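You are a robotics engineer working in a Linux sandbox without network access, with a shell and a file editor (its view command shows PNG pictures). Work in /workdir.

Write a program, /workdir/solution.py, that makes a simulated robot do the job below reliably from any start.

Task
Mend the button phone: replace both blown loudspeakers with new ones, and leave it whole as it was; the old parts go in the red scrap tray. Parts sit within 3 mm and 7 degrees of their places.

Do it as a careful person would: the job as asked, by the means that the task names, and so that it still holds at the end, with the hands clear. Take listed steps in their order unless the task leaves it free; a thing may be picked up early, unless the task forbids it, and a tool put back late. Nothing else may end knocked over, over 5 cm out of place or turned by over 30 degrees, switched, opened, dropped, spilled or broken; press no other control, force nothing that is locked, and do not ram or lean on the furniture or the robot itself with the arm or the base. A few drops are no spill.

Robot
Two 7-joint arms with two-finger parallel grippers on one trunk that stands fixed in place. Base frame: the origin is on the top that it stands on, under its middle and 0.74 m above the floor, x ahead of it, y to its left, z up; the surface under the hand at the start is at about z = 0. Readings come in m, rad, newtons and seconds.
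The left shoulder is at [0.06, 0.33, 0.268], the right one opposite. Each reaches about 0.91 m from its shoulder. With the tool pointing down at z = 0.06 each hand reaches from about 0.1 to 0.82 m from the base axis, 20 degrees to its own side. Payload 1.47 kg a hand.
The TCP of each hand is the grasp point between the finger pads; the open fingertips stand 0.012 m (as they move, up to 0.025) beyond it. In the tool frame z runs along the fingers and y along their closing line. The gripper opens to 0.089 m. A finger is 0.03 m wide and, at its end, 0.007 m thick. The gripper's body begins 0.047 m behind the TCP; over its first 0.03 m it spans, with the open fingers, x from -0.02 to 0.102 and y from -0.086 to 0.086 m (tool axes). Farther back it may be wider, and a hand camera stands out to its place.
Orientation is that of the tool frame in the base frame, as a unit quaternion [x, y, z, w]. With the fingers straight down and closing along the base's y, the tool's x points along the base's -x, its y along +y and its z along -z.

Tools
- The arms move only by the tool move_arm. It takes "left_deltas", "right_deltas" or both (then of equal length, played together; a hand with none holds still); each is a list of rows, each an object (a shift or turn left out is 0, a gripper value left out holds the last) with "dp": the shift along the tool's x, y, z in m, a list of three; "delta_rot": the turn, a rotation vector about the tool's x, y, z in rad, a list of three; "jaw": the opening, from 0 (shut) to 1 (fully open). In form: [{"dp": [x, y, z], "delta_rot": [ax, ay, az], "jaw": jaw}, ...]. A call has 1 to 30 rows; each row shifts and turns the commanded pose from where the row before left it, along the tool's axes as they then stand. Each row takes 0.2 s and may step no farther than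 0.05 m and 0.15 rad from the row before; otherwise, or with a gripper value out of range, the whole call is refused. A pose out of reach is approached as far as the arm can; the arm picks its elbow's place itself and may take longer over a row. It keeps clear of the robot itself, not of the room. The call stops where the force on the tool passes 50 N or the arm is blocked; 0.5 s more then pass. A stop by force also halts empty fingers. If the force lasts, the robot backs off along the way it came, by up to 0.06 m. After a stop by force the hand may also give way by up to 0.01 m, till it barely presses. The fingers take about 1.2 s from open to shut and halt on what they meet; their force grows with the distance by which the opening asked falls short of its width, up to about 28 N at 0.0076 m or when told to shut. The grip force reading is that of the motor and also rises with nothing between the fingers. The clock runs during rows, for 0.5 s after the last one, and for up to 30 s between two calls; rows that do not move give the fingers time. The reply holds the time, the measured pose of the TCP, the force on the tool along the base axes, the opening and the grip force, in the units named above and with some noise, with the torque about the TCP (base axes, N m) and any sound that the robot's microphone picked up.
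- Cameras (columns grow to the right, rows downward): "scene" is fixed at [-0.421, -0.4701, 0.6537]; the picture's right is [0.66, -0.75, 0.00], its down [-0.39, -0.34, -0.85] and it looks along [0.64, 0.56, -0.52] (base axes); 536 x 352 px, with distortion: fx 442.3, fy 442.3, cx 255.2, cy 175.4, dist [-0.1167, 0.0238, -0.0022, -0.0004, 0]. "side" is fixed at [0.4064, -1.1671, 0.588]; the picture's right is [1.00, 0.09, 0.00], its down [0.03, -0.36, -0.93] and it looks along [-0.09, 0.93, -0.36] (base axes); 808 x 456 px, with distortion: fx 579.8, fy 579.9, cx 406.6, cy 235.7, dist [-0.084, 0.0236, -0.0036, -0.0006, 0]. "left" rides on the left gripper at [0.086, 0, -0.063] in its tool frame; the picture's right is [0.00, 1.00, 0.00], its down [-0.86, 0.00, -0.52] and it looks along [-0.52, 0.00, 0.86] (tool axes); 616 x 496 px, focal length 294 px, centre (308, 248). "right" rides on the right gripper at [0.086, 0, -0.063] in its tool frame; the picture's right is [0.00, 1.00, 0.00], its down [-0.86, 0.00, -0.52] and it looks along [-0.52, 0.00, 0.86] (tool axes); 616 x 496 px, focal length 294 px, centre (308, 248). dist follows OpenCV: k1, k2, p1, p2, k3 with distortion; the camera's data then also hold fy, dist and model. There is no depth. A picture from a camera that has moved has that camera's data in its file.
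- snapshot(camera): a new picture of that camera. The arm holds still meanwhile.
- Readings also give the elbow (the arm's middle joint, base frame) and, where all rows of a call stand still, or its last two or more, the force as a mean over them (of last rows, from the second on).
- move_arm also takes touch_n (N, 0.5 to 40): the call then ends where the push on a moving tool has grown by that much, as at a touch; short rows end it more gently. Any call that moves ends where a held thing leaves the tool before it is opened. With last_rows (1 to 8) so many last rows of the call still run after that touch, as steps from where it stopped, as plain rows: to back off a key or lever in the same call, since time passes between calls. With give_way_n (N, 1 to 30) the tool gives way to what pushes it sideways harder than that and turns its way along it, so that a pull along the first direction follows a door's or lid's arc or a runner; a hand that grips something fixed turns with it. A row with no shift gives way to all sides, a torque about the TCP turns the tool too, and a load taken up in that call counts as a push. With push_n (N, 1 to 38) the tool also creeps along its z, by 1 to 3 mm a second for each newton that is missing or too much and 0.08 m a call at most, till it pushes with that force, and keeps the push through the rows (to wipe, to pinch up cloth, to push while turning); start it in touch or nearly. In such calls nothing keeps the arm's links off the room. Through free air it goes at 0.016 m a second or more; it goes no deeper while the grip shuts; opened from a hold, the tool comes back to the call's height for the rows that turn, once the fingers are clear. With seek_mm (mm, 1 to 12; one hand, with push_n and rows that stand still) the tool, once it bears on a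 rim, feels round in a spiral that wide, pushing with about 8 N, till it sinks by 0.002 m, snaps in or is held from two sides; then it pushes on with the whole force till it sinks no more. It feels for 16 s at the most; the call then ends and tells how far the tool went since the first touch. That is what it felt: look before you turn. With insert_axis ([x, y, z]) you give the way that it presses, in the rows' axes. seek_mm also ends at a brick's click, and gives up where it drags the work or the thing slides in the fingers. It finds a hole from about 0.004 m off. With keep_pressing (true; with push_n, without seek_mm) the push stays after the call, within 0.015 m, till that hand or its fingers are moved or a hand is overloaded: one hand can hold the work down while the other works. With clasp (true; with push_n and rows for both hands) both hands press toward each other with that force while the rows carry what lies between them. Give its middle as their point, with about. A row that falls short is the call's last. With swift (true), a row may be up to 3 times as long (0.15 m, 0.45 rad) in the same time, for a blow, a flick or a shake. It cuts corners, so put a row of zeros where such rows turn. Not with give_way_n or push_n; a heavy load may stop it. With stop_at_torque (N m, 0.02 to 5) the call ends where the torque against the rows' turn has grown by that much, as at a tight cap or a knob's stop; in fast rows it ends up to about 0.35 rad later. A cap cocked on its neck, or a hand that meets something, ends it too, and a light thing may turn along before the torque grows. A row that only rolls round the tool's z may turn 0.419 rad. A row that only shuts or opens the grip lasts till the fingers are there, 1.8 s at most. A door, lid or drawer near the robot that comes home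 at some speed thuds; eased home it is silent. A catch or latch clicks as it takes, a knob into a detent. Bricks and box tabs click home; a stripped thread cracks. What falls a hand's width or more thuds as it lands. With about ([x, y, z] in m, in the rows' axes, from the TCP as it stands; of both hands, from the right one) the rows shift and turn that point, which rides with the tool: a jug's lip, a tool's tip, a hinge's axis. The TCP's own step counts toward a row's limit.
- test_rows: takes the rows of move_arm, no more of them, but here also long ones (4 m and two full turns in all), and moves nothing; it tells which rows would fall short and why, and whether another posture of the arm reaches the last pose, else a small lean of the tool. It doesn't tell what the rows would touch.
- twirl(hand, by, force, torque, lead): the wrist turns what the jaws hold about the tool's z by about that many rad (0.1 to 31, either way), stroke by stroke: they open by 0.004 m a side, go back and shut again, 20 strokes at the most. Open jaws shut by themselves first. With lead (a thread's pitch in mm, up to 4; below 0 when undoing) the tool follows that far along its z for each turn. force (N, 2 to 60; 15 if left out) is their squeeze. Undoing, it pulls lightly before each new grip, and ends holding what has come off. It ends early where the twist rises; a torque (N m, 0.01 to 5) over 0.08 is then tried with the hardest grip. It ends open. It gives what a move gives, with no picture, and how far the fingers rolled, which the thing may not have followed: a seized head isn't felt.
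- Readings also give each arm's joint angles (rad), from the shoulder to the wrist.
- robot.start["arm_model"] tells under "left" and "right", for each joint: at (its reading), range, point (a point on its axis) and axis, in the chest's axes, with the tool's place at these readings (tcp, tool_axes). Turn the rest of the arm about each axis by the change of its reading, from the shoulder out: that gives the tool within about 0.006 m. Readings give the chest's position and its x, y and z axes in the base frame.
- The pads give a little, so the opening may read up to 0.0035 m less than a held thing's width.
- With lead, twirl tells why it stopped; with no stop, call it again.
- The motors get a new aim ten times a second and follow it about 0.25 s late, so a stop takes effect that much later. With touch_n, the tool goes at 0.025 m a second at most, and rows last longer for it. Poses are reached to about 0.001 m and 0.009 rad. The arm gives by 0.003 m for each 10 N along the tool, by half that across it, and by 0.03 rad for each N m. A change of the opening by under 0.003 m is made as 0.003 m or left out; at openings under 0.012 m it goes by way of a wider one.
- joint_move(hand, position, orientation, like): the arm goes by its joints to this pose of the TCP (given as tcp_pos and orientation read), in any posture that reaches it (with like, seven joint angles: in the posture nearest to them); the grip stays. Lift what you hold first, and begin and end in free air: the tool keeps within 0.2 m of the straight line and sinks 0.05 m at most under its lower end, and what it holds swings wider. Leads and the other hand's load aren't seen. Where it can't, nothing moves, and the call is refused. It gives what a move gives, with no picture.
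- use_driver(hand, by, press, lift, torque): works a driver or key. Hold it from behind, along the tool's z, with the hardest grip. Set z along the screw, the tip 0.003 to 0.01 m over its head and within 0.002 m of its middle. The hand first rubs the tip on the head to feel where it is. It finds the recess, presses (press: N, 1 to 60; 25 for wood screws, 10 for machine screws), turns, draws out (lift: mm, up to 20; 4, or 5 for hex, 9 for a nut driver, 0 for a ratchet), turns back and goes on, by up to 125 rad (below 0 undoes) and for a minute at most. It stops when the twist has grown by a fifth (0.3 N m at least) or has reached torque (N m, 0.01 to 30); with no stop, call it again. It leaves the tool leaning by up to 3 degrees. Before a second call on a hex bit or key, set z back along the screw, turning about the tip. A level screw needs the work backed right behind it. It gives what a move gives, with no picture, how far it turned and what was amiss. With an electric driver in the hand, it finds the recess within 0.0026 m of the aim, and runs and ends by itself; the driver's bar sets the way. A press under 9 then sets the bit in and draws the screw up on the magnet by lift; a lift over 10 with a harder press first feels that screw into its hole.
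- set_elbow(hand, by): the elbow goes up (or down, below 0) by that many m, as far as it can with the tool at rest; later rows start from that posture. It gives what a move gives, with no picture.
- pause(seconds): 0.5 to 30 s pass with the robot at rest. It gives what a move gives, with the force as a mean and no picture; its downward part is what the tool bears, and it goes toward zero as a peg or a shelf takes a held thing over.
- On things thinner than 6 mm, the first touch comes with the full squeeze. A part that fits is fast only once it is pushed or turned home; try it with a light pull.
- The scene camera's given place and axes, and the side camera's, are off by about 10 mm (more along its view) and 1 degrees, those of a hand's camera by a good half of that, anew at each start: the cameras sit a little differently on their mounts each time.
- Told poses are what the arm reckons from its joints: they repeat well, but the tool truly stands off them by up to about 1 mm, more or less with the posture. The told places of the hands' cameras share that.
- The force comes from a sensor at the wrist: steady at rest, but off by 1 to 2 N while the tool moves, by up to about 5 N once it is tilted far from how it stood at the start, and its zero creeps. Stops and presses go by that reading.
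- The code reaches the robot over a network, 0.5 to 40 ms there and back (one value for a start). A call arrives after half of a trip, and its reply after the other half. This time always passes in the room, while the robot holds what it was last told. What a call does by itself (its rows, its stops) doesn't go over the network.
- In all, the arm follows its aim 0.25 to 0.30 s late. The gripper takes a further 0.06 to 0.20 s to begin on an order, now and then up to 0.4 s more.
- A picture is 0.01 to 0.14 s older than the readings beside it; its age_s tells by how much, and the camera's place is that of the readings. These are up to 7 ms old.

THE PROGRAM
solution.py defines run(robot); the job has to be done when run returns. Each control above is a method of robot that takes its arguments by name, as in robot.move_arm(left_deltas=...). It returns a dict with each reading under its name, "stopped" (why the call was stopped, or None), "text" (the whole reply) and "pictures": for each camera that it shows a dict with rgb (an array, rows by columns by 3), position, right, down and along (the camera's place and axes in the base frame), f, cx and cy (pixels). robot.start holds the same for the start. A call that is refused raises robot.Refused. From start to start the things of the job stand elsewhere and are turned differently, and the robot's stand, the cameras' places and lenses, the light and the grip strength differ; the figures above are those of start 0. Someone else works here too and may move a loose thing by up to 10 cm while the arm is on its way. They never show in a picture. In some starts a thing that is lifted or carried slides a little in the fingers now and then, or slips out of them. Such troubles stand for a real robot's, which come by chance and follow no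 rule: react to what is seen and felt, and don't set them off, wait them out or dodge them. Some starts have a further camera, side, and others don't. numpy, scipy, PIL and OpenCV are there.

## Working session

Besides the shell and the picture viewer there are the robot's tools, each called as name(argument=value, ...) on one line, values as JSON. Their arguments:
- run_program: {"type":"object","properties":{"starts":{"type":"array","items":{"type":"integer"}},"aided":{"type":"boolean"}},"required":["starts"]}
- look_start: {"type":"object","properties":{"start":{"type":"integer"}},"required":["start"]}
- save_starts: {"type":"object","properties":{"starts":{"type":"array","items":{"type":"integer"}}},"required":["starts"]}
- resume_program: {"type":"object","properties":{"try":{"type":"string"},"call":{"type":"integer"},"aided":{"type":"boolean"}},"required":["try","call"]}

Start 0 reads:
t: 0.0
left_tcp_pos: [0.3912, 0.2468, 0.2757]
left_orientation: [0.0, 1.0, -0.001, 0.0]
left_contact_force: [0.0, 0.0, 0.0]
left_wrist_torque: [0.0, 0.0, 0.0]
left_grip_width: 0.0888
left_grip_force: 0.1
left_joint angles: [1.286, -0.73, -0.794, 2.316, -0.501, 1.407, -2.414]
left_elbow: [0.0489, 0.5019, 0.5111]
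right_tcp_pos: [0.3893, -0.0434, 0.2992]
right_orientation: [0.0, 1.0, 0.0, 0.0]
right_contact_force: [0.0, 0.0, 0.0]
right_wrist_torque: [0.0, 0.0, 0.0]
right_grip_width: 0.0888
right_grip_force: 0.1
right_joint angles: [0.648, -0.145, 0.063, 1.993, 0.01, 1.292, -2.433]
right_elbow: [0.066, -0.3219, 0.5659]
chest position: [0.0, 0.0001, 0.2681]
chest axes: [[1.0, 0.0, 0.0], [0.0, 1.0, 0.0], [0.0, 0.0, 1.0]]
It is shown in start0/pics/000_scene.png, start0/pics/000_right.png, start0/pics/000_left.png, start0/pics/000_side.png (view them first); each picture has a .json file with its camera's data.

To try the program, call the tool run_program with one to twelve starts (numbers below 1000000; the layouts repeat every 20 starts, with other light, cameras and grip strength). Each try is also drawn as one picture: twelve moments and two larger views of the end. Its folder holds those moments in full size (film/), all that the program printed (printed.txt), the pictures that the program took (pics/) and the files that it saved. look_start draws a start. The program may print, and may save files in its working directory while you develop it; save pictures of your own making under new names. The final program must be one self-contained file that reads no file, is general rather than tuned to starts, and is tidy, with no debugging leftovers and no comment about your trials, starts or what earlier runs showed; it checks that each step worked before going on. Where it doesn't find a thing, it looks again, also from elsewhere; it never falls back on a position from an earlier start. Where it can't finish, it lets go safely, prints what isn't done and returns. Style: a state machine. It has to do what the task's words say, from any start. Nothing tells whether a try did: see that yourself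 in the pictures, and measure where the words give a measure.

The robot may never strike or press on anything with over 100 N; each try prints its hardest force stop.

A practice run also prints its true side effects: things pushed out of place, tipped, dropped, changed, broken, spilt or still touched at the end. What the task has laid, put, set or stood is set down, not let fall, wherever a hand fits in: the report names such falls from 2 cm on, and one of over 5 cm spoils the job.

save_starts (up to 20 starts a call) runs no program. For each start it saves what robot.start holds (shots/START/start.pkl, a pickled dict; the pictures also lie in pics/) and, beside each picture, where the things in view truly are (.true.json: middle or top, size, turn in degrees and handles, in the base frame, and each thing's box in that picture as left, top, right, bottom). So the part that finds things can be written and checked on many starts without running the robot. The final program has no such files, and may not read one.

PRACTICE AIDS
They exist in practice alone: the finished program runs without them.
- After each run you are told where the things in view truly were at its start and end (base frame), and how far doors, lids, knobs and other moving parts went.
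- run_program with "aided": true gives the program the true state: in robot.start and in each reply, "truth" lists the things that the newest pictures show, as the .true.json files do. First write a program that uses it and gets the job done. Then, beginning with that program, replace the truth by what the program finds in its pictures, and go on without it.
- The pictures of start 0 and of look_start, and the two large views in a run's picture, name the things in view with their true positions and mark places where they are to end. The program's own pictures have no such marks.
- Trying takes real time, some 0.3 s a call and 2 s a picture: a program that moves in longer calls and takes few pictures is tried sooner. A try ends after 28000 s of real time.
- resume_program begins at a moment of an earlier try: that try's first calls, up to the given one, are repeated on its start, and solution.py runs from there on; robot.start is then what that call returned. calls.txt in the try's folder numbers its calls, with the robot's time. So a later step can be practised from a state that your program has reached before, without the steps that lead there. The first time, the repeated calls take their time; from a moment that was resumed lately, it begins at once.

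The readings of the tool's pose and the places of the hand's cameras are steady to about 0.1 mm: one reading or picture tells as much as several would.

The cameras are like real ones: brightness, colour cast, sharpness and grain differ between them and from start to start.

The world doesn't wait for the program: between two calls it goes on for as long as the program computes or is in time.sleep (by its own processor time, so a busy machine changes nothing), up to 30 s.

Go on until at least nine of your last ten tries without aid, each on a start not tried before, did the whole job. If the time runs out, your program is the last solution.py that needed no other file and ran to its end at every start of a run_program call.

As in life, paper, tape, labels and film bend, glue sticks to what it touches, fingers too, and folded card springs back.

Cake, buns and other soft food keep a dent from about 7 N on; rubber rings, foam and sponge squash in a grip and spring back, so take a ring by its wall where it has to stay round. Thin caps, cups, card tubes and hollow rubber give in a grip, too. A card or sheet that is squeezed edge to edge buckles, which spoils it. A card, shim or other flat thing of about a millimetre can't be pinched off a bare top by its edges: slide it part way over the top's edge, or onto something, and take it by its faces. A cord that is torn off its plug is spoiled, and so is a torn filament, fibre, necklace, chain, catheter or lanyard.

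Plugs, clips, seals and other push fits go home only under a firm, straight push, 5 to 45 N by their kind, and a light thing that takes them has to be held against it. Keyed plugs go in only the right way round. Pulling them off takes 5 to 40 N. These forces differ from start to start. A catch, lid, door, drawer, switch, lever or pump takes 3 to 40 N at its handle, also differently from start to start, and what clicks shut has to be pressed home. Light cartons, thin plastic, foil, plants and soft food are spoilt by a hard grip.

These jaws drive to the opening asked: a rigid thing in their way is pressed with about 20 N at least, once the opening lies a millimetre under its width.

```bash
cd /workdir; ls -laR . | head -50; cat start0/pics/*.json | head -150; nproc; free -g; python3 -V; pip list 2>/dev/null
```

```text
.:
total 16
drwxr-xr-x  4 agent agent 4096 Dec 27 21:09 .
drwxr-xr-x 22 root  root  4096 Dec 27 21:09 ..
drwxr-xr-x  2 agent agent 4096 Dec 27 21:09 pics
drwxr-xr-x  3 agent agent 4096 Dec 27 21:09 start0

./pics:
total 8
drwxr-xr-x 2 agent agent 4096 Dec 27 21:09 .
drwxr-xr-x 4 agent agent 4096 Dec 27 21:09 ..

./start0:
total 12
drwxr-xr-x 3 agent agent 4096 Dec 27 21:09 .
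drwxr-xr-x 4 agent agent 4096 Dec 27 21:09 ..
drwxr-xr-x 2 agent agent 4096 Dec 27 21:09 pics

./start0/pics:
total 1448
drwxr-xr-x 2 agent agent   4096 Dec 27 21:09 .
drwxr-xr-x 3 agent agent   4096 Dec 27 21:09 ..
-rw-r--r-- 1 agent agent    196 Jan  1  1970 000_left.json
-rw-r--r-- 1 agent agent 341982 Jan  1  1970 000_left.png
-rw-r--r-- 1 agent agent    196 Jan  1  1970 000_right.json
-rw-r--r-- 1 agent agent 370346 Jan  1  1970 000_right.png
-rw-r--r-- 1 agent agent    277 Jan  1  1970 000_scene.json
-rw-r--r-- 1 agent agent 291798 Jan  1  1970 000_scene.png
-rw-r--r-- 1 agent agent    276 Jan  1  1970 000_side.json
-rw-r--r-- 1 agent agent 443347 Jan  1  1970 000_side.png
{"position": [0.3058, 0.2464, 0.339], "right": [-0.0009, 1.0, -0.0013], "down": [0.8554, 0.0014, 0.5178], "along": [0.5178, -0.0007, -0.8555], "f": 293.5, "cx": 308.0, "cy": 248.0, "age_s": 0.028}{"position": [0.3029, -0.0436, 0.362], "right": [-0.0002, 1.0, 0.0008], "down": [0.8551, -0.0003, 0.5184], "along": [0.5184, 0.0008, -0.8551], "f": 293.5, "cx": 308.0, "cy": 248.0, "age_s": 0.054}{"position": [-0.421, -0.4701, 0.6537], "right": [0.6569, -0.754, 0.0], "down": [-0.3936, -0.3429, -0.8529], "along": [0.6431, 0.5603, -0.522], "f": 442.3, "cx": 255.2, "cy": 175.4, "fy": 442.3, "dist": [-0.1167, 0.0238, -0.0022, -0.0004, 0], "model": "radial", "age_s": 0.028}{"position": [0.4064, -1.1671, 0.588], "right": [0.9957, 0.0931, 0.0], "down": [0.0339, -0.3629, -0.9312], "along": [-0.0867, 0.9272, -0.3645], "f": 579.8, "cx": 406.6, "cy": 235.7, "fy": 579.9, "dist": [-0.084, 0.0236, -0.0036, -0.0006, 0], "model": "radial", "age_s": 0.056}2
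               total        used        free      shared  buff/cache   available
Mem:               3           0           3           0           0           3
Swap:              0           0           0
Python 3.13.15
```

View /workdir/start0/pics/000_scene.png

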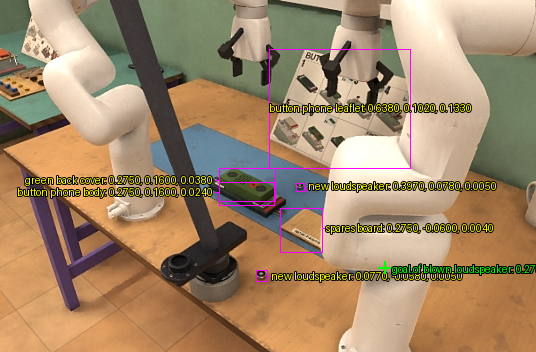

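View /workdir/start0/pics/000_right.png

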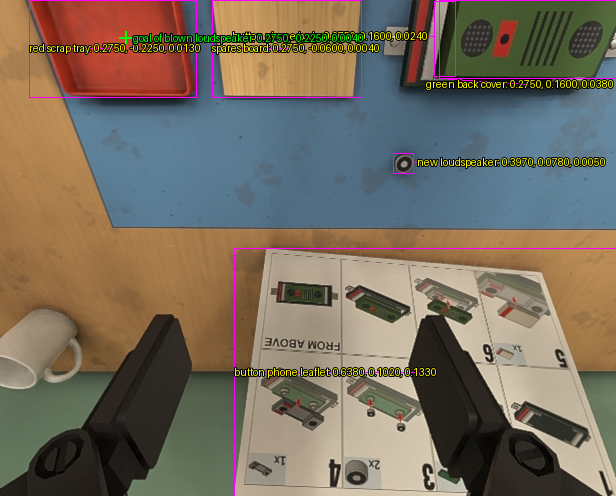

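View /workdir/start0/pics/000_left.png

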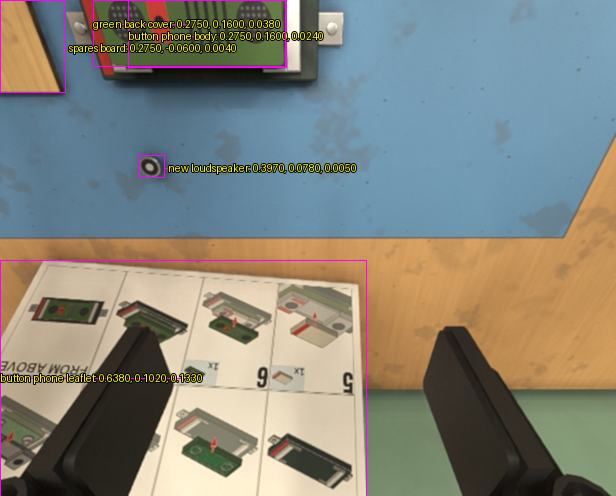

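View /workdir/start0/pics/000_side.png

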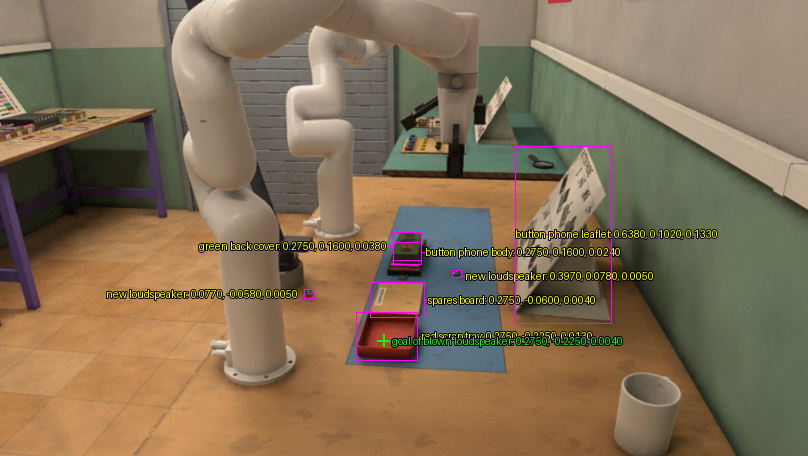

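save_starts(starts=[0,1,2,3,4,5,6,7,8,9,10,11,12,13,14,15,16,17,18,19])

```text
shots/0: start.pkl, pics/000_scene.true.json, pics/000_right.true.json, pics/000_left.true.json, pics/000_side.true.json
shots/1: start.pkl, pics/000_scene.true.json, pics/000_right.true.json, pics/000_left.true.json, pics/000_side.true.json
shots/2: start.pkl, pics/000_scene.true.json, pics/000_right.true.json, pics/000_left.true.json, pics/000_side.true.json
shots/3: start.pkl, pics/000_scene.true.json, pics/000_right.true.json, pics/000_left.true.json, pics/000_side.true.json
shots/4: start.pkl, pics/000_scene.true.json, pics/000_right.true.json, pics/000_left.true.json, pics/000_side.true.json
shots/5: start.pkl, pics/000_scene.true.json, pics/000_right.true.json, pics/000_left.true.json, pics/000_side.true.json
shots/6: start.pkl, pics/000_scene.true.json, pics/000_right.true.json, pics/000_left.true.json, pics/000_side.true.json
shots/7: start.pkl, pics/000_scene.true.json, pics/000_right.true.json, pics/000_left.true.json, pics/000_side.true.json
shots/8: start.pkl, pics/000_scene.true.json, pics/000_right.true.json, pics/000_left.true.json, pics/000_side.true.json
shots/9: start.pkl, pics/000_scene.true.json, pics/000_right.true.json, pics/000_left.true.json, pics/000_side.true.json
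shots/10: start.pkl, pics/000_scene.true.json, pics/000_right.true.json, pics/000_left.true.json, pics/000_side.true.json
shots/11: start.pkl, pics/000_scene.true.json, pics/000_right.true.json, pics/000_left.true.json, pics/000_side.true.json
shots/12: start.pkl, pics/000_scene.true.json, pics/000_right.true.json, pics/000_left.true.json, pics/000_side.true.json
shots/13: start.pkl, pics/000_scene.true.json, pics/000_right.true.json, pics/000_left.true.json, pics/000_side.true.json
shots/14: start.pkl, pics/000_scene.true.json, pics/000_right.true.json, pics/000_left.true.json, pics/000_side.true.json
shots/15: start.pkl, pics/000_scene.true.json, pics/000_right.true.json, pics/000_left.true.json, pics/000_side.true.json
shots/16: start.pkl, pics/000_scene.true.json, pics/000_right.true.json, pics/000_left.true.json, pics/000_side.true.json
shots/17: start.pkl, pics/000_scene.true.json, pics/000_right.true.json, pics/000_left.true.json, pics/000_side.true.json
shots/18: start.pkl, pics/000_scene.true.json, pics/000_right.true.json, pics/000_left.true.json, pics/000_side.true.json
shots/19: start.pkl, pics/000_scene.true.json, pics/000_right.true.json, pics/000_left.true.json, pics/000_side.true.json
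```

```bash
cd /workdir; ls -R shots | head -40; python3 -c "
import numpy, scipy, cv2, PIL; print(numpy.__version__, scipy.__version__, cv2.__version__, PIL.__version__)"; python3 -c "import matplotlib" ; python3 -c "import torch"; python3 -c "import sklearn"; which gcc
```

```text
shots:
0
1
10
11
12
13
14
15
16
17
18
19
2
3
4
5
6
7
8
9

shots/0:
pics
start.pkl

shots/0/pics:
000_left.json
000_left.png
000_left.true.json
000_right.json
000_right.png
000_right.true.json
000_scene.json
000_scene.png
000_scene.true.json
000_side.json
000_side.png
000_side.true.json

2.3.5 1.16.1 4.12.0 12.3.0Traceback (most recent call last):
  File "<string>", line 1, in <module>
    import matplotlib
ModuleNotFoundError: No module named 'matplotlib'
Traceback (most recent call last):
  File "<string>", line 1, in <module>
    import torch
ModuleNotFoundError: No module named 'torch'
Traceback (most recent call last):
  File "<string>", line 1, in <module>
    import sklearn
ModuleNotFoundError: No module named 'sklearn'
which: no gcc in (/usr/local/sbin:/usr/local/bin:/usr/sbin:/usr/bin:/sbin:/bin)
```

```bash
cd /workdir; cat shots/0/pics/000_side.true.json; echo; python3 -c "
import pickle
s=pickle.load(open('shots/0/start.pkl','rb'))
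for k,v in s.items():
    if k=='pictures':
        for c,p in v.items(): print(c,{a:(b.shape if hasattr(b,'shape') else b) for a,b in p.items()})
    else: print(k,v)
"
python3 -c "
import json,glob
for s in range(20):
    d={}
    for f in glob.glob(f'shots/{s}/pics/*.true.json'):
        j=json.load(open(f))
        L=j if isinstance(j,list) else j.get('things',j)
        for t in L:
            d[json.dumps({k:v for k,v in t.items() if 'box' not in k})]=1
    print('---',s)
    for k in sorted(d): print(k)
" | head -120
```

```text
{"time_s": 0.0, "things": [{"name": "new loudspeaker", "centre": [0.077, -0.058, 0.005], "size": [0.022, 0.022, 0.01], "yaw": 178.0, "tilt": 0, "foot_top_z": [0.0, 0.01], "box": [304, 289, 314, 298]}, {"name": "new loudspeaker", "centre": [0.397, 0.078, 0.005], "size": [0.022, 0.022, 0.01], "yaw": 174.0, "tilt": 0, "foot_top_z": [0.0, 0.01], "box": [452, 270, 461, 277]}, {"name": "button phone body", "centre": [0.275, 0.16, 0.024], "size": [0.142, 0.058, 0.015], "yaw": -90.0, "tilt": 0, "foot_top_z": [0.016, 0.031], "box": [393, 242, 421, 264]}, {"name": "green back cover", "centre": [0.275, 0.16, 0.038], "size": [0.142, 0.058, 0.015], "yaw": -90.0, "tilt": 0, "foot_top_z": [0.031, 0.046], "box": [393, 232, 421, 260]}, {"name": "red scrap tray", "top": [0.275, -0.225, 0.004], "size": [0.12, 0.09], "yaw": -90.0}, {"name": "spares board", "centre": [0.275, -0.06, 0.004], "size": [0.14, 0.1, 0.008], "yaw": -90.0, "tilt": 0, "foot_top_z": [0.0, 0.008], "box": [370, 282, 424, 317]}, {"name": "button phone leaflet", "centre": [0.638, 0.102, 0.133], "size": [0.42, 0.193, 0.265], "yaw": -96.0, "tilt": 0, "foot_top_z": [0.0, 0.265], "box": [515, 146, 611, 323]}, {"name": "red scrap tray", "centre": [0.275, -0.225, 0.013], "size": [0.13, 0.1, 0.025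], "yaw": -90.0, "tilt": 0, "foot_top_z": [0.0, 0.025], "box": [356, 312, 417, 360]}]}
stopped None
text t: 0.0
left_tcp_pos: [0.3912, 0.2468, 0.2757]
left_orientation: [0.0, 1.0, -0.001, 0.0]
left_contact_force: [0.0, 0.0, 0.0]
left_wrist_torque: [0.0, 0.0, 0.0]
left_grip_width: 0.0888
left_grip_force: 0.1
left_joint angles: [1.286, -0.73, -0.794, 2.316, -0.501, 1.407, -2.414]
left_elbow: [0.0489, 0.5019, 0.5111]
right_tcp_pos: [0.3893, -0.0434, 0.2992]
right_orientation: [0.0, 1.0, 0.0, 0.0]
right_contact_force: [0.0, 0.0, 0.0]
right_wrist_torque: [0.0, 0.0, 0.0]
right_grip_width: 0.0888
right_grip_force: 0.1
right_joint angles: [0.648, -0.145, 0.063, 1.993, 0.01, 1.292, -2.433]
right_elbow: [0.066, -0.3219, 0.5659]
chest position: [0.0, 0.0001, 0.2681]
chest axes: [[1.0, 0.0, 0.0], [0.0, 1.0, 0.0], [0.0, 0.0, 1.0]]
t 0.0
left_tcp_pos [0.3912, 0.2468, 0.2757]
left_orientation [0.0, 1.0, -0.001, 0.0]
left_contact_force [0.0, 0.0, 0.0]
left_wrist_torque [0.0, 0.0, 0.0]
left_grip_width 0.0888
left_grip_force 0.1
left_joint angles [1.286, -0.73, -0.794, 2.316, -0.501, 1.407, -2.414]
left_elbow [0.0489, 0.5019, 0.5111]
right_tcp_pos [0.3893, -0.0434, 0.2992]
right_orientation [0.0, 1.0, 0.0, 0.0]
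right_contact_force [0.0, 0.0, 0.0]
right_wrist_torque [0.0, 0.0, 0.0]
right_grip_width 0.0888
right_grip_force 0.1
right_joint angles [0.648, -0.145, 0.063, 1.993, 0.01, 1.292, -2.433]
right_elbow [0.066, -0.3219, 0.5659]
chest position [0.0, 0.0001, 0.2681]
chest axes [[1.0, 0.0, 0.0], [0.0, 1.0, 0.0], [0.0, 0.0, 1.0]]
scene {'position': (3,), 'right': (3,), 'down': (3,), 'along': (3,), 'f': 442.3, 'cx': 255.2, 'cy': 175.4, 'fy': 442.3, 'dist': (5,), 'model': 'radial', 'age_s': 0.028, 'rgb': (352, 536, 3)}
right {'position': (3,), 'right': (3,), 'down': (3,), 'along': (3,), 'f': 293.5, 'cx': 308.0, 'cy': 248.0, 'age_s': 0.054, 'rgb': (496, 616, 3)}
left {'position': (3,), 'right': (3,), 'down': (3,), 'along': (3,), 'f': 293.5, 'cx': 308.0, 'cy': 248.0, 'age_s': 0.028, 'rgb': (496, 616, 3)}
side {'position': (3,), 'right': (3,), 'down': (3,), 'along': (3,), 'f': 579.8, 'cx': 406.6, 'cy': 235.7, 'fy': 579.9, 'dist': (5,), 'model': 'radial', 'age_s': 0.056, 'rgb': (456, 808, 3)}
arm_model {'left': {'at': [1.28701, -0.72972, -0.7936, 2.31588, -0.50161, 1.40708, -2.41396], 'range': [[-3.05433, 3.05433], [-2.02458, 2.05949], [-3.05433, 3.05433], [-0.05236, 3.15905], [-3.05433, 3.05433], [-1.65806, 3.10669], [-3.05433, 3.05433]], 'point': [[0.06, 0.33, 0.0], [0.06, 0.33, 0.0], [0.0053, 0.5175, 0.2184], [0.0489, 0.5016, 0.243], [0.3344, 0.2975, 0.2546], [0.3344, 0.2975, 0.2546], [0.3912, 0.2469, 0.1577]], 'axis': [[0.0, 0.0, -1.0], [0.96, 0.28, 0.0], [0.1867, -0.64, -0.7454], [0.5245, 0.7065, -0.4752], [-0.7371, 0.6561, 0.1618], [0.6648, 0.7471, -0.0007], [-0.0004, 0.0013, 1.0]], 'slides': [False, False, False, False, False, False, False], 'tcp': [0.3913, 0.2467, 0.0079], 'tool_axes': [[-1.0, -0.0004, -0.0004], [-0.0004, 1.0, -0.0013], [0.0004, -0.0013, -1.0]]}, 'right': {'at':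 [0.64822, -0.14469, 0.06318, 1.99369, 0.0096, 1.29137, -2.43369], 'range': [[-3.05433, 3.05433], [-2.02458, 2.05949], [-3.05433, 3.05433], [-0.05236, 3.15905], [-3.05433, 3.05433], [-1.65806, 3.10669], [-3.05433, 3.05433]], 'point': [[0.06, -0.33, 0.0], [0.06, -0.33, 0.0], [0.0263, -0.3555, 0.29], [0.0656, -0.3216, 0.2975], [0.3315, -0.093, 0.2779], [0.3315, -0.093, 0.2779], [0.3893, -0.0435, 0.1809]], 'axis': [[0.0, 0.0, 1.0], [-0.6037, 0.7972, 0.0], [-0.115, -0.0871, 0.9895], [-0.6523, 0.7579, -0.0091], [0.7303, 0.6253, -0.2749], [-0.6504, 0.7596, 0.0002], [0.0006, 0.0007, -1.0]], 'slides': [False, False, False, False, False, False, False], 'tcp': [0.3894, -0.0434, 0.0312], 'tool_axes': [[-1.0, -0.0001, -0.0006], [-0.0001, 1.0, 0.0007], [0.0006, 0.0007, -1.0]]}}
--- 0
{"name": "button phone body", "centre": [0.275, 0.16, 0.024], "size": [0.142, 0.058, 0.015], "yaw": -90.0, "tilt": 0, "foot_top_z": [0.016, 0.031]}
{"name": "button phone leaflet", "centre": [0.638, 0.102, 0.133], "size": [0.42, 0.193, 0.265], "yaw": -96.0, "tilt": 0, "foot_top_z": [0.0, 0.265]}
{"name": "green back cover", "centre": [0.275, 0.16, 0.038], "size": [0.142, 0.058, 0.015], "yaw": -90.0, "tilt": 0, "foot_top_z": [0.031, 0.046]}
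{"name": "new loudspeaker", "centre": [0.077, -0.058, 0.005], "size": [0.022, 0.022, 0.01], "yaw": 178.0, "tilt": 0, "foot_top_z": [0.0, 0.01]}
{"name": "new loudspeaker", "centre": [0.397, 0.078, 0.005], "size": [0.022, 0.022, 0.01], "yaw": 174.0, "tilt": 0, "foot_top_z": [0.0, 0.01]}
{"name": "red scrap tray", "centre": [0.275, -0.225, 0.013], "size": [0.13, 0.1, 0.025], "yaw": -90.0, "tilt": 0, "foot_top_z": [0.0, 0.025]}
{"name": "red scrap tray", "top": [0.275, -0.225, 0.004], "size": [0.12, 0.09], "yaw": -90.0}
{"name": "spares board", "centre": [0.275, -0.06, 0.004], "size": [0.14, 0.1, 0.008], "yaw": -90.0, "tilt": 0, "foot_top_z": [0.0, 0.008]}
--- 1
{"name": "button phone body", "centre": [0.275, 0.16, 0.024], "size": [0.142, 0.058, 0.015], "yaw": -90.0, "tilt": 0, "foot_top_z": [0.016, 0.031]}
{"name": "button phone leaflet", "centre": [0.525, 0.102, 0.133], "size": [0.42, 0.193, 0.265], "yaw": -94.0, "tilt": 0, "foot_top_z": [0.0, 0.265]}
{"name": "green back cover", "centre": [0.275, 0.16, 0.038], "size": [0.142, 0.058, 0.015], "yaw": -90.0, "tilt": 0, "foot_top_z": [0.031, 0.046]}
{"name": "new loudspeaker", "centre": [0.327, -0.031, 0.013], "size": [0.022, 0.022, 0.01], "yaw": 176.0, "tilt": 0, "foot_top_z": [0.008, 0.018]}
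{"name": "new loudspeaker", "centre": [0.368, 0.085, 0.005], "size": [0.022, 0.022, 0.01], "yaw": 137.0, "tilt": 0, "foot_top_z": [0.0, 0.01]}
{"name": "red scrap tray", "centre": [0.275, -0.225, 0.013], "size": [0.13, 0.1, 0.025], "yaw": -90.0, "tilt": 0, "foot_top_z": [0.0, 0.025]}
{"name": "red scrap tray", "top": [0.275, -0.225, 0.004], "size": [0.12, 0.09], "yaw": -90.0}
{"name": "spares board", "centre": [0.273, -0.059, 0.004], "size": [0.14, 0.1, 0.008], "yaw": -105.0, "tilt": 0, "foot_top_z": [0.0, 0.008]}
--- 2
{"name": "button phone body", "centre": [0.275, 0.16, 0.024], "size": [0.142, 0.058, 0.015], "yaw": -90.0, "tilt": 0, "foot_top_z": [0.016, 0.031]}
{"name": "button phone leaflet", "centre": [0.507, 0.29, 0.133], "size": [0.42, 0.193, 0.265], "yaw": -86.0, "tilt": 0, "foot_top_z": [0.0, 0.265]}
{"name": "green back cover", "centre": [0.275, 0.16, 0.038], "size": [0.142, 0.058, 0.015], "yaw": -90.0, "tilt": 0, "foot_top_z": [0.031, 0.046]}
{"name": "new loudspeaker", "centre": [0.177, 0.205, 0.005], "size": [0.022, 0.022, 0.01], "yaw": -161.0, "tilt": 0, "foot_top_z": [0.0, 0.01]}
{"name": "new loudspeaker", "centre": [0.337, 0.189, 0.005], "size": [0.022, 0.022, 0.01], "yaw": -98.0, "tilt": 0, "foot_top_z": [0.0, 0.01]}
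{"name": "red scrap tray", "centre": [0.275, -0.225, 0.013], "size": [0.13, 0.1, 0.025], "yaw": -90.0, "tilt": 0, "foot_top_z": [0.0, 0.025]}
{"name": "red scrap tray", "top": [0.275, -0.225, 0.004], "size": [0.12, 0.09], "yaw": -90.0}
{"name": "spares board", "centre": [0.275, -0.06, 0.004], "size": [0.14, 0.1, 0.008], "yaw": -90.0, "tilt": 0, "foot_top_z": [0.0, 0.008]}
--- 3
{"name": "button phone body", "centre": [0.223, -0.117, 0.024], "size": [0.142, 0.058, 0.015], "yaw": -45.0, "tilt": 0, "foot_top_z": [0.016, 0.031]}
{"name": "button phone leaflet", "centre": [0.413, -0.024, 0.133], "size": [0.42, 0.193, 0.265], "yaw": -42.0, "tilt": 0, "foot_top_z": [0.0, 0.265]}
{"name": "green back cover", "centre": [0.223, -0.117, 0.038], "size": [0.142, 0.058, 0.015], "yaw": -45.0, "tilt": 0, "foot_top_z": [0.031, 0.046]}
{"name": "new loudspeaker", "centre": [0.119, -0.209, 0.005], "size": [0.022, 0.022, 0.01], "yaw": 42.0, "tilt": 0, "foot_top_z": [0.0, 0.01]}
{"name": "new loudspeaker", "centre": [0.332, -0.394, 0.005], "size": [0.022, 0.022, 0.01], "yaw": -124.0, "tilt": 0, "foot_top_z": [0.0, 0.01]}
{"name": "red scrap tray", "centre": [0.495, -0.389, 0.013], "size": [0.13, 0.1, 0.025], "yaw": -45.0, "tilt": 0, "foot_top_z": [0.0, 0.025]}
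{"name": "red scrap tray", "top": [0.495, -0.389, 0.004], "size": [0.12, 0.09], "yaw": -45.0}
{"name": "spares board", "centre": [0.378, -0.272, 0.004], "size": [0.14, 0.1, 0.008], "yaw": -45.0, "tilt": 0, "foot_top_z": [0.0, 0.008]}
--- 4
{"name": "button phone body", "centre": [0.275, 0.16, 0.024], "size": [0.142, 0.058, 0.015], "yaw": -90.0, "tilt": 0, "foot_top_z": [0.016, 0.031]}
{"name": "button phone leaflet", "centre": [0.547, 0.257, 0.133], "size": [0.42, 0.193, 0.265], "yaw": -88.0, "tilt": 0, "foot_top_z": [0.0, 0.265]}
{"name": "green back cover", "centre": [0.275, 0.16, 0.038], "size": [0.142, 0.058, 0.015], "yaw": -90.0, "tilt": 0, "foot_top_z": [0.031, 0.046]}
{"name": "new loudspeaker", "centre": [0.207, -0.018, 0.013], "size": [0.022, 0.022, 0.01], "yaw": -41.0, "tilt": 0, "foot_top_z": [0.008, 0.018]}
{"name": "new loudspeaker", "centre": [0.44, -0.016, 0.005], "size": [0.022, 0.022, 0.01], "yaw": -156.0, "tilt": 0, "foot_top_z": [0.0, 0.01]}
{"name": "red scrap tray", "centre": [0.275, -0.225, 0.013], "size": [0.13, 0.1, 0.025], "yaw": -90.0, "tilt": 0, "foot_top_z": [0.0, 0.025]}
{"name": "red scrap tray", "top": [0.275, -0.225, 0.004], "size": [0.12, 0.09], "yaw": -90.0}
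{"name": "spares board", "centre": [0.2, -0.068, 0.004], "size": [0.14, 0.1, 0.008], "yaw": -82.0, "tilt": 0, "foot_top_z": [0.0, 0.008]}
--- 5
{"name": "button phone body", "centre": [0.275, 0.16, 0.024], "size": [0.142, 0.058, 0.015], "yaw": -90.0, "tilt": 0, "foot_top_z": [0.016, 0.031]}
{"name": "button phone leaflet", "centre": [0.644, 0.233, 0.133], "size": [0.42, 0.193, 0.265], "yaw": -91.0, "tilt": 0, "foot_top_z": [0.0, 0.265]}
{"name": "green back cover", "centre": [0.275, 0.16, 0.038], "size": [0.142, 0.058, 0.015], "yaw": -90.0, "tilt": 0, "foot_top_z": [0.031, 0.046]}
{"name": "new loudspeaker", "centre": [0.294, -0.106, 0.013], "size": [0.022, 0.022, 0.01], "yaw": -173.0, "tilt": 0, "foot_top_z": [0.008, 0.018]}
{"name": "new loudspeaker", "centre": [0.403, 0.01, 0.011], "size": [0.022, 0.022, 0.01], "yaw": -7.0, "tilt": 46, "foot_top_z": [-0.002, 0.024]}
{"name": "red scrap tray", "centre": [0.275, -0.225, 0.013], "size": [0.13, 0.1, 0.025], "yaw": -90.0, "tilt": 0, "foot_top_z": [0.0, 0.025]}
{"name": "red scrap tray", "top": [0.275, -0.225, 0.004], "size": [0.12, 0.09], "yaw": -90.0}
{"name": "spares board", "centre": [0.348, -0.052, 0.004], "size": [0.14, 0.1, 0.008], "yaw": -105.0, "tilt": 0, "foot_top_z": [0.0, 0.008]}
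--- 6
{"name": "button phone body", "centre": [0.275, 0.16, 0.024], "size": [0.142, 0.058, 0.015], "yaw": -90.0, "tilt": 0, "foot_top_z": [0.016, 0.031]}
{"name": "button phone leaflet", "centre": [0.563, 0.054, 0.133], "size": [0.42, 0.193, 0.265], "yaw": -97.0, "tilt": 0, "foot_top_z": [0.0, 0.265]}
{"name": "green back cover", "centre": [0.275, 0.16, 0.038], "size": [0.142, 0.058, 0.015], "yaw": -90.0, "tilt": 0, "foot_top_z": [0.031, 0.046]}
{"name": "new loudspeaker", "centre": [0.226, 0.001, 0.009], "size": [0.022, 0.022, 0.01], "yaw": 69.0, "tilt": 30, "foot_top_z": [-0.001, 0.02]}
{"name": "new loudspeaker", "centre": [0.39, 0.193, 0.005], "size": [0.022, 0.022, 0.01], "yaw": -27.0, "tilt": 0, "foot_top_z": [0.0, 0.01]}
{"name": "red scrap tray", "centre": [0.275, -0.225, 0.013], "size": [0.13, 0.1, 0.025], "yaw": -90.0, "tilt": 0, "foot_top_z": [0.0, 0.025]}
{"name": "red scrap tray", "top": [0.275, -0.225, 0.004], "size": [0.12, 0.09], "yaw": -90.0}
{"name": "spares board", "centre": [0.161, -0.053, 0.004], "size": [0.14, 0.1, 0.008], "yaw": -117.0, "tilt": 0, "foot_top_z": [0.0, 0.008]}
--- 7
{"name": "button phone body", "centre": [0.275, 0.16, 0.024], "size": [0.142, 0.058, 0.015], "yaw": -90.0, "tilt": 0, "foot_top_z": [0.016, 0.031]}
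{"name": "button phone leaflet", "centre": [0.616, 0.135, 0.133], "size": [0.42, 0.193, 0.265], "yaw": -100.0, "tilt": 0, "foot_top_z": [0.0, 0.265]}
{"name": "green back cover", "centre": [0.275, 0.16, 0.038], "size": [0.142, 0.058, 0.015], "yaw": -90.0, "tilt": 0, "foot_top_z": [0.031, 0.046]}
{"name": "new loudspeaker", "centre": [0.102, 0.138, 0.005], "size": [0.022, 0.022, 0.01], "yaw": -169.0, "tilt": 0, "foot_top_z": [0.0, 0.01]}
{"name": "new loudspeaker", "centre": [0.192, 0.139, 0.005], "size": [0.022, 0.022, 0.01], "yaw": -70.0, "tilt": 0, "foot_top_z": [0.0, 0.01]}
{"name": "red scrap tray", "centre": [0.275, -0.225, 0.013], "size": [0.13, 0.1, 0.025], "yaw": -90.0, "tilt": 0, "foot_top_z": [0.0, 0.025]}
{"name": "red scrap tray", "top": [0.275, -0.225, 0.004], "size": [0.12, 0.09], "yaw": -90.0}
{"name": "spares board", "centre": [0.275, -0.06, 0.004], "size": [0.14, 0.1, 0.008], "yaw": -90.0, "tilt": 0, "foot_top_z": [0.0, 0.008]}
--- 8
{"name": "button phone body", "centre": [0.275, 0.16, 0.024], "size": [0.142, 0.058, 0.015], "yaw": -90.0, "tilt": 0, "foot_top_z": [0.016, 0.031]}
{"name": "button phone leaflet", "centre": [0.597, 0.113, 0.133], "size": [0.42, 0.193, 0.265], "yaw": -88.0, "tilt": 0, "foot_top_z": [0.0, 0.265]}
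{"name": "green back cover", "centre": [0.275, 0.16, 0.038], "size": [0.142, 0.058, 0.015], "yaw": -90.0, "tilt": 0, "foot_top_z": [0.031, 0.046]}
{"name": "new loudspeaker", "centre": [0.117, -0.017, 0.01], "size": [0.022, 0.022, 0.01], "yaw": 176.0, "tilt": 35, "foot_top_z": [-0.003, 0.023]}
{"name": "new loudspeaker", "centre": [0.175, 0.051, 0.013], "size": [0.022, 0.022, 0.01], "yaw": -42.0, "tilt": 0, "foot_top_z": [0.008, 0.018]}
{"name": "red scrap tray", "centre": [0.275, -0.225, 0.013], "size": [0.13, 0.1, 0.025], "yaw": -90.0, "tilt": 0, "foot_top_z": [0.0, 0.025]}
{"name": "red scrap tray", "top": [0.275, -0.225, 0.004], "size": [0.12, 0.09], "yaw": -90.0}
{"name": "spares board", "centre": [0.185, -0.014, 0.004], "size": [0.14, 0.1, 0.008], "yaw": -53.0, "tilt": 0, "foot_top_z": [0.0, 0.008]}
--- 9
{"name": "button phone body", "centre": [0.275, 0.16, 0.024], "size": [0.142, 0.058, 0.015], "yaw": -90.0, "tilt": 0, "foot_top_z": [0.016, 0.031]}
{"name": "button phone leaflet", "centre": [0.548, 0.24, 0.133], "size": [0.42, 0.193, 0.265], "yaw": -73.0, "tilt": 0, "foot_top_z": [0.0, 0.265]}
{"name": "green back cover", "centre": [0.275, 0.16, 0.038], "size": [0.142, 0.058, 0.015], "yaw": -90.0, "tilt": 0, "foot_top_z": [0.031, 0.046]}
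{"name": "new loudspeaker", "centre": [0.153, 0.15, 0.005], "size": [0.022, 0.022, 0.01], "yaw": -142.0, "tilt": 0, "foot_top_z": [0.0, 0.01]}
{"name": "new loudspeaker", "centre": [0.187, -0.095, 0.013], "size": [0.022, 0.022, 0.01], "yaw": -140.0, "tilt": 0, "foot_top_z": [0.008, 0.018]}
{"name": "red scrap tray", "centre": [0.275, -0.225, 0.013], "size": [0.13, 0.1, 0.025], "yaw": -90.0, "tilt": 0, "foot_top_z": [0.0, 0.025]}
{"name": "red scrap tray", "top": [0.275, -0.225, 0.004], "size": [0.12, 0.09], "yaw": -90.0}
{"name": "spares board", "centre": [0.175, -0.025, 0.004], "size": [0.14, 0.1, 0.008], "yaw": -99.0, "tilt": 0, "foot_top_z": [0.0, 0.008]}
--- 10
{"name": "button phone body", "centre": [0.275, 0.16, 0.024], "size": [0.142, 0.058, 0.015], "yaw": -90.0, "tilt": 0, "foot_top_z": [0.016, 0.031]}
{"name": "button phone leaflet", "centre": [0.511, 0.062, 0.133], "size": [0.42, 0.193, 0.265], "yaw": -97.0, "tilt": 0, "foot_top_z": [0.0, 0.265]}
{"name": "green back cover", "centre": [0.275, 0.16, 0.038], "size": [0.142, 0.058, 0.015], "yaw": -90.0, "tilt": 0, "foot_top_z": [0.031, 0.046]}
{"name": "new loudspeaker", "centre": [0.151, 0.094, 0.005], "size": [0.022, 0.022, 0.01], "yaw": 78.0, "tilt": 0, "foot_top_z": [0.0, 0.01]}
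{"name": "new loudspeaker", "centre": [0.186, 0.137, 0.005], "size": [0.022, 0.022, 0.01], "yaw": -75.0, "tilt": 0, "foot_top_z": [0.0, 0.01]}
{"name": "red scrap tray", "centre": [0.275, -0.225, 0.013], "size": [0.13, 0.1, 0.025], "yaw": -90.0, "tilt": 0, "foot_top_z": [0.0, 0.025]}
{"name": "red scrap tray", "top": [0.275, -0.225, 0.004], "size": [0.12, 0.09], "yaw": -90.0}
{"name": "spares board", "centre": [0.275, -0.06, 0.004], "size": [0.14, 0.1, 0.008], "yaw": -90.0, "tilt": 0, "foot_top_z": [0.0, 0.008]}
--- 11
{"name": "button phone body", "centre": [0.275, 0.16, 0.024], "size": [0.142, 0.058, 0.015], "yaw": -90.0, "tilt": 0, "foot_top_z": [0.016, 0.031]}
{"name": "button phone leaflet", "centre": [0.605, 0.138, 0.133], "size": [0.42, 0.193, 0.265], "yaw": -107.0, "tilt": 0, "foot_top_z": [0.0, 0.265]}
{"name": "green back cover", "centre": [0.275, 0.16, 0.038], "size": [0.142, 0.058, 0.015], "yaw": -90.0, "tilt": 0, "foot_top_z": [0.031, 0.046]}
{"name": "new loudspeaker", "centre": [0.323, -0.024, 0.013], "size": [0.022, 0.022, 0.01], "yaw": -29.0, "tilt": 0, "foot_top_z": [0.008, 0.018]}
{"name": "new loudspeaker", "centre": [0.356, 0.199, 0.005], "size": [0.022, 0.022, 0.01], "yaw": 13.0, "tilt": 0, "foot_top_z": [0.0, 0.01]}
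{"name": "red scrap tray", "centre": [0.275, -0.225, 0.013], "size": [0.13, 0.1, 0.025], "yaw": -90.0, "tilt": 0, "foot_top_z": [0.0, 0.025]}
{"name": "red scrap tray", "top": [0.275, -0.225, 0.004], "size": [0.12, 0.09], "yaw": -90.0}
{"name": "spares board", "centre": [0.287, -0.063, 0.004], "size": [0.14, 0.1, 0.008], "yaw": -90.0, "tilt": 0, "foot_top_z": [0.0, 0.008]}
--- 12
{"name": "button phone body", "centre": [0.275, 0.16, 0.024], "size": [0.142, 0.058, 0.015], "yaw": -90.0, "tilt": 0, "foot_top_z": [0.016, 0.031]}
{"name": "button phone leaflet", "centre": [0.516, 0.041, 0.133], "size": [0.42, 0.193, 0.265], "yaw": -98.0, "tilt": 0, "foot_top_z": [0.0, 0.265]}
{"name": "green back cover", "centre": [0.275, 0.16, 0.038], "size": [0.142, 0.058, 0.015], "yaw": -90.0, "tilt": 0, "foot_top_z": [0.031, 0.046]}
{"name": "new loudspeaker", "centre": [0.154, 0.052, 0.005], "size": [0.022, 0.022, 0.01], "yaw": 47.0, "tilt": 0, "foot_top_z": [0.0, 0.01]}
{"name": "new loudspeaker", "centre": [0.361, 0.014, 0.005], "size": [0.022, 0.022, 0.01], "yaw": 125.0, "tilt": 0, "foot_top_z": [0.0, 0.01]}
{"name": "red scrap tray", "centre": [0.275, -0.225, 0.013], "size": [0.13, 0.1, 0.025], "yaw": -90.0, "tilt": 0, "foot_top_z": [0.0, 0.025]}
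{"name": "red scrap tray", "top": [0.275, -0.225, 0.004], "size": [0.12, 0.09], "yaw": -90.0}
{"name": "spares board", "centre": [0.275, -0.06, 0.004], "size": [0.14, 0.1, 0.008], "yaw": -90.0, "tilt": 0, "foot_top_z": [0.0, 0.008]}
--- 13
{"name": "button phone body", "centre": [0.225, 0.11, 0.024], "size": [0.142, 0.058, 0.015], "yaw": -90.0, "tilt": 0, "foot_top_z": [0.016, 0.031]}
{"name": "button phone leaflet", "centre": [0.501, 0.225, 0.133], "size": [0.42, 0.193, 0.265], "yaw": -79.0, "tilt": 0, "foot_top_z": [0.0, 0.265]}Exception ignored on flushing sys.stdout:
BrokenPipeError: [Errno 32] Broken pipe
```

```bash
cd /workdir; mkdir -p tmp; cat > truth.py <<'E'
import json,glob
def truth(s):
    d={}
    for f in glob.glob(f'shots/{s}/pics/*.true.json'):
        for t in json.load(open(f))['things']:
            if 'centre' in t: d[(t['name'],tuple(t['centre']))]=t
    return [d[k] for k in sorted(d)]
if __name__=='__main__':
    for s in range(20):
        print(s,' | '.join(f"{t['name'].split()[-1][:5]} {t['centre']} {t['yaw']:.0f}"+(f" tilt{t['tilt']}" if t['tilt'] else '') for t in truth(s) if 'cover' not in t['name']))
E
python3 truth.py
python3 -c "
from PIL import Image
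for cam,(w,h),nc in (('scene',(536,352),4),('side',(808,456),3),('right',(616,496),4),('left',(616,496),4)):
  for part in range(2):
    ims=[Image.open(f'shots/{s}/pics/000_{cam}.png') for s in range(part*10,part*10+10)]
    print(cam,[i.size for i in ims])
    W=Image.new('RGB',(500*4,380*3))
    for i,im in enumerate(ims):
        im.thumbnail((500,380)); W.paste(im,(i%4*500,i//4*380))
    W.save(f'tmp/m_{cam}{part}.png')
"

```

```text
0 body [0.275, 0.16, 0.024] -90 | leafl [0.638, 0.102, 0.133] -96 | louds [0.077, -0.058, 0.005] 178 | louds [0.397, 0.078, 0.005] 174 | tray [0.275, -0.225, 0.013] -90 | board [0.275, -0.06, 0.004] -90
1 body [0.275, 0.16, 0.024] -90 | leafl [0.525, 0.102, 0.133] -94 | louds [0.327, -0.031, 0.013] 176 | louds [0.368, 0.085, 0.005] 137 | tray [0.275, -0.225, 0.013] -90 | board [0.273, -0.059, 0.004] -105
2 body [0.275, 0.16, 0.024] -90 | leafl [0.507, 0.29, 0.133] -86 | louds [0.177, 0.205, 0.005] -161 | louds [0.337, 0.189, 0.005] -98 | tray [0.275, -0.225, 0.013] -90 | board [0.275, -0.06, 0.004] -90
3 body [0.223, -0.117, 0.024] -45 | leafl [0.413, -0.024, 0.133] -42 | louds [0.119, -0.209, 0.005] 42 | louds [0.332, -0.394, 0.005] -124 | tray [0.495, -0.389, 0.013] -45 | board [0.378, -0.272, 0.004] -45
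4 body [0.275, 0.16, 0.024] -90 | leafl [0.547, 0.257, 0.133] -88 | louds [0.207, -0.018, 0.013] -41 | louds [0.44, -0.016, 0.005] -156 | tray [0.275, -0.225, 0.013] -90 | board [0.2, -0.068, 0.004] -82
5 body [0.275, 0.16, 0.024] -90 | leafl [0.644, 0.233, 0.133] -91 | louds [0.294, -0.106, 0.013] -173 | louds [0.403, 0.01, 0.011] -7 tilt46 | tray [0.275, -0.225, 0.013] -90 | board [0.348, -0.052, 0.004] -105
6 body [0.275, 0.16, 0.024] -90 | leafl [0.563, 0.054, 0.133] -97 | louds [0.226, 0.001, 0.009] 69 tilt30 | louds [0.39, 0.193, 0.005] -27 | tray [0.275, -0.225, 0.013] -90 | board [0.161, -0.053, 0.004] -117
7 body [0.275, 0.16, 0.024] -90 | leafl [0.616, 0.135, 0.133] -100 | louds [0.102, 0.138, 0.005] -169 | louds [0.192, 0.139, 0.005] -70 | tray [0.275, -0.225, 0.013] -90 | board [0.275, -0.06, 0.004] -90
8 body [0.275, 0.16, 0.024] -90 | leafl [0.597, 0.113, 0.133] -88 | louds [0.117, -0.017, 0.01] 176 tilt35 | louds [0.175, 0.051, 0.013] -42 | tray [0.275, -0.225, 0.013] -90 | board [0.185, -0.014, 0.004] -53
9 body [0.275, 0.16, 0.024] -90 | leafl [0.548, 0.24, 0.133] -73 | louds [0.153, 0.15, 0.005] -142 | louds [0.187, -0.095, 0.013] -140 | tray [0.275, -0.225, 0.013] -90 | board [0.175, -0.025, 0.004] -99
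10 body [0.275, 0.16, 0.024] -90 | leafl [0.511, 0.062, 0.133] -97 | louds [0.151, 0.094, 0.005] 78 | louds [0.186, 0.137, 0.005] -75 | tray [0.275, -0.225, 0.013] -90 | board [0.275, -0.06, 0.004] -90
11 body [0.275, 0.16, 0.024] -90 | leafl [0.605, 0.138, 0.133] -107 | louds [0.323, -0.024, 0.013] -29 | louds [0.356, 0.199, 0.005] 13 | tray [0.275, -0.225, 0.013] -90 | board [0.287, -0.063, 0.004] -90
12 body [0.275, 0.16, 0.024] -90 | leafl [0.516, 0.041, 0.133] -98 | louds [0.154, 0.052, 0.005] 47 | louds [0.361, 0.014, 0.005] 125 | tray [0.275, -0.225, 0.013] -90 | board [0.275, -0.06, 0.004] -90
13 body [0.225, 0.11, 0.024] -90 | leafl [0.501, 0.225, 0.133] -79 | louds [0.308, 0.01, 0.005] 41 | louds [0.391, -0.107, 0.005] 121 | tray [0.225, -0.275, 0.013] -90 | board [0.225, -0.11, 0.004] -90
14 body [0.275, 0.16, 0.024] -90 | leafl [0.629, 0.181, 0.133] -90 | louds [0.16, -0.091, 0.005] -159 | louds [0.423, -0.035, 0.009] -114 tilt27 | tray [0.275, -0.225, 0.013] -90 | board [0.345, -0.017, 0.004] -61
15 body [0.275, 0.16, 0.024] -90 | leafl [0.588, 0.273, 0.133] -89 | louds [0.13, -0.007, 0.013] -97 | louds [0.205, -0.085, 0.013] -148 | tray [0.275, -0.225, 0.013] -90 | board [0.172, -0.045, 0.004] -101
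16 body [0.175, 0.16, 0.024] -90 | leafl [0.426, 0.297, 0.133] -89 | louds [0.333, 0.015, 0.01] -157 tilt33 | louds [0.353, -0.153, 0.005] 105 | tray [0.175, -0.225, 0.013] -90 | board [0.286, -0.017, 0.004] -60
17 body [0.275, 0.16, 0.024] -90 | leafl [0.517, 0.091, 0.133] -98 | louds [0.131, 0.066, 0.005] -13 | louds [0.349, 0.124, 0.005] -175 | tray [0.275, -0.225, 0.013] -90 | board [0.275, -0.06, 0.004] -90
18 body [0.225, 0.16, 0.024] -90 | leafl [0.547, 0.143, 0.133] -104 | louds [0.047, 0.096, 0.005] 79 | louds [0.212, -0.064, 0.013] -59 | tray [0.225, -0.225, 0.013] -90 | board [0.247, -0.045, 0.004] -78
19 body [0.275, 0.16, 0.024] -90 | leafl [0.51, 0.07, 0.133] -89 | louds [0.138, -0.026, 0.005] -32 | louds [0.372, 0.121, 0.005] 83 | tray [0.275, -0.225, 0.013] -90 | board [0.275, -0.06, 0.004] -90
scene [(536, 352), (536, 352), (536, 352), (536, 352), (536, 352), (536, 352), (536, 352), (536, 352), (536, 352), (536, 352)]
scene [(536, 352), (536, 352), (536, 352), (536, 352), (536, 352), (536, 352), (536, 352), (536, 352), (536, 352), (536, 352)]
side [(808, 456), (808, 456), (808, 456), (808, 456), (808, 456), (808, 456), (808, 456), (808, 456), (808, 456), (808, 456)]
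side [(808, 456), (808, 456), (808, 456), (808, 456), (808, 456), (808, 456), (808, 456), (808, 456), (808, 456), (808, 456)]
right [(616, 496), (616, 496), (616, 496), (616, 496), (616, 496), (616, 496), (616, 496), (616, 496), (616, 496), (616, 496)]
right [(616, 496), (616, 496), (616, 496), (616, 496), (616, 496), (616, 496), (616, 496), (616, 496), (616, 496), (616, 496)]
left [(616, 496), (616, 496), (616, 496), (616, 496), (616, 496), (616, 496), (616, 496), (616, 496), (616, 496), (616, 496)]
left [(616, 496), (616, 496), (616, 496), (616, 496), (616, 496), (616, 496), (616, 496), (616, 496), (616, 496), (616, 496)]
```

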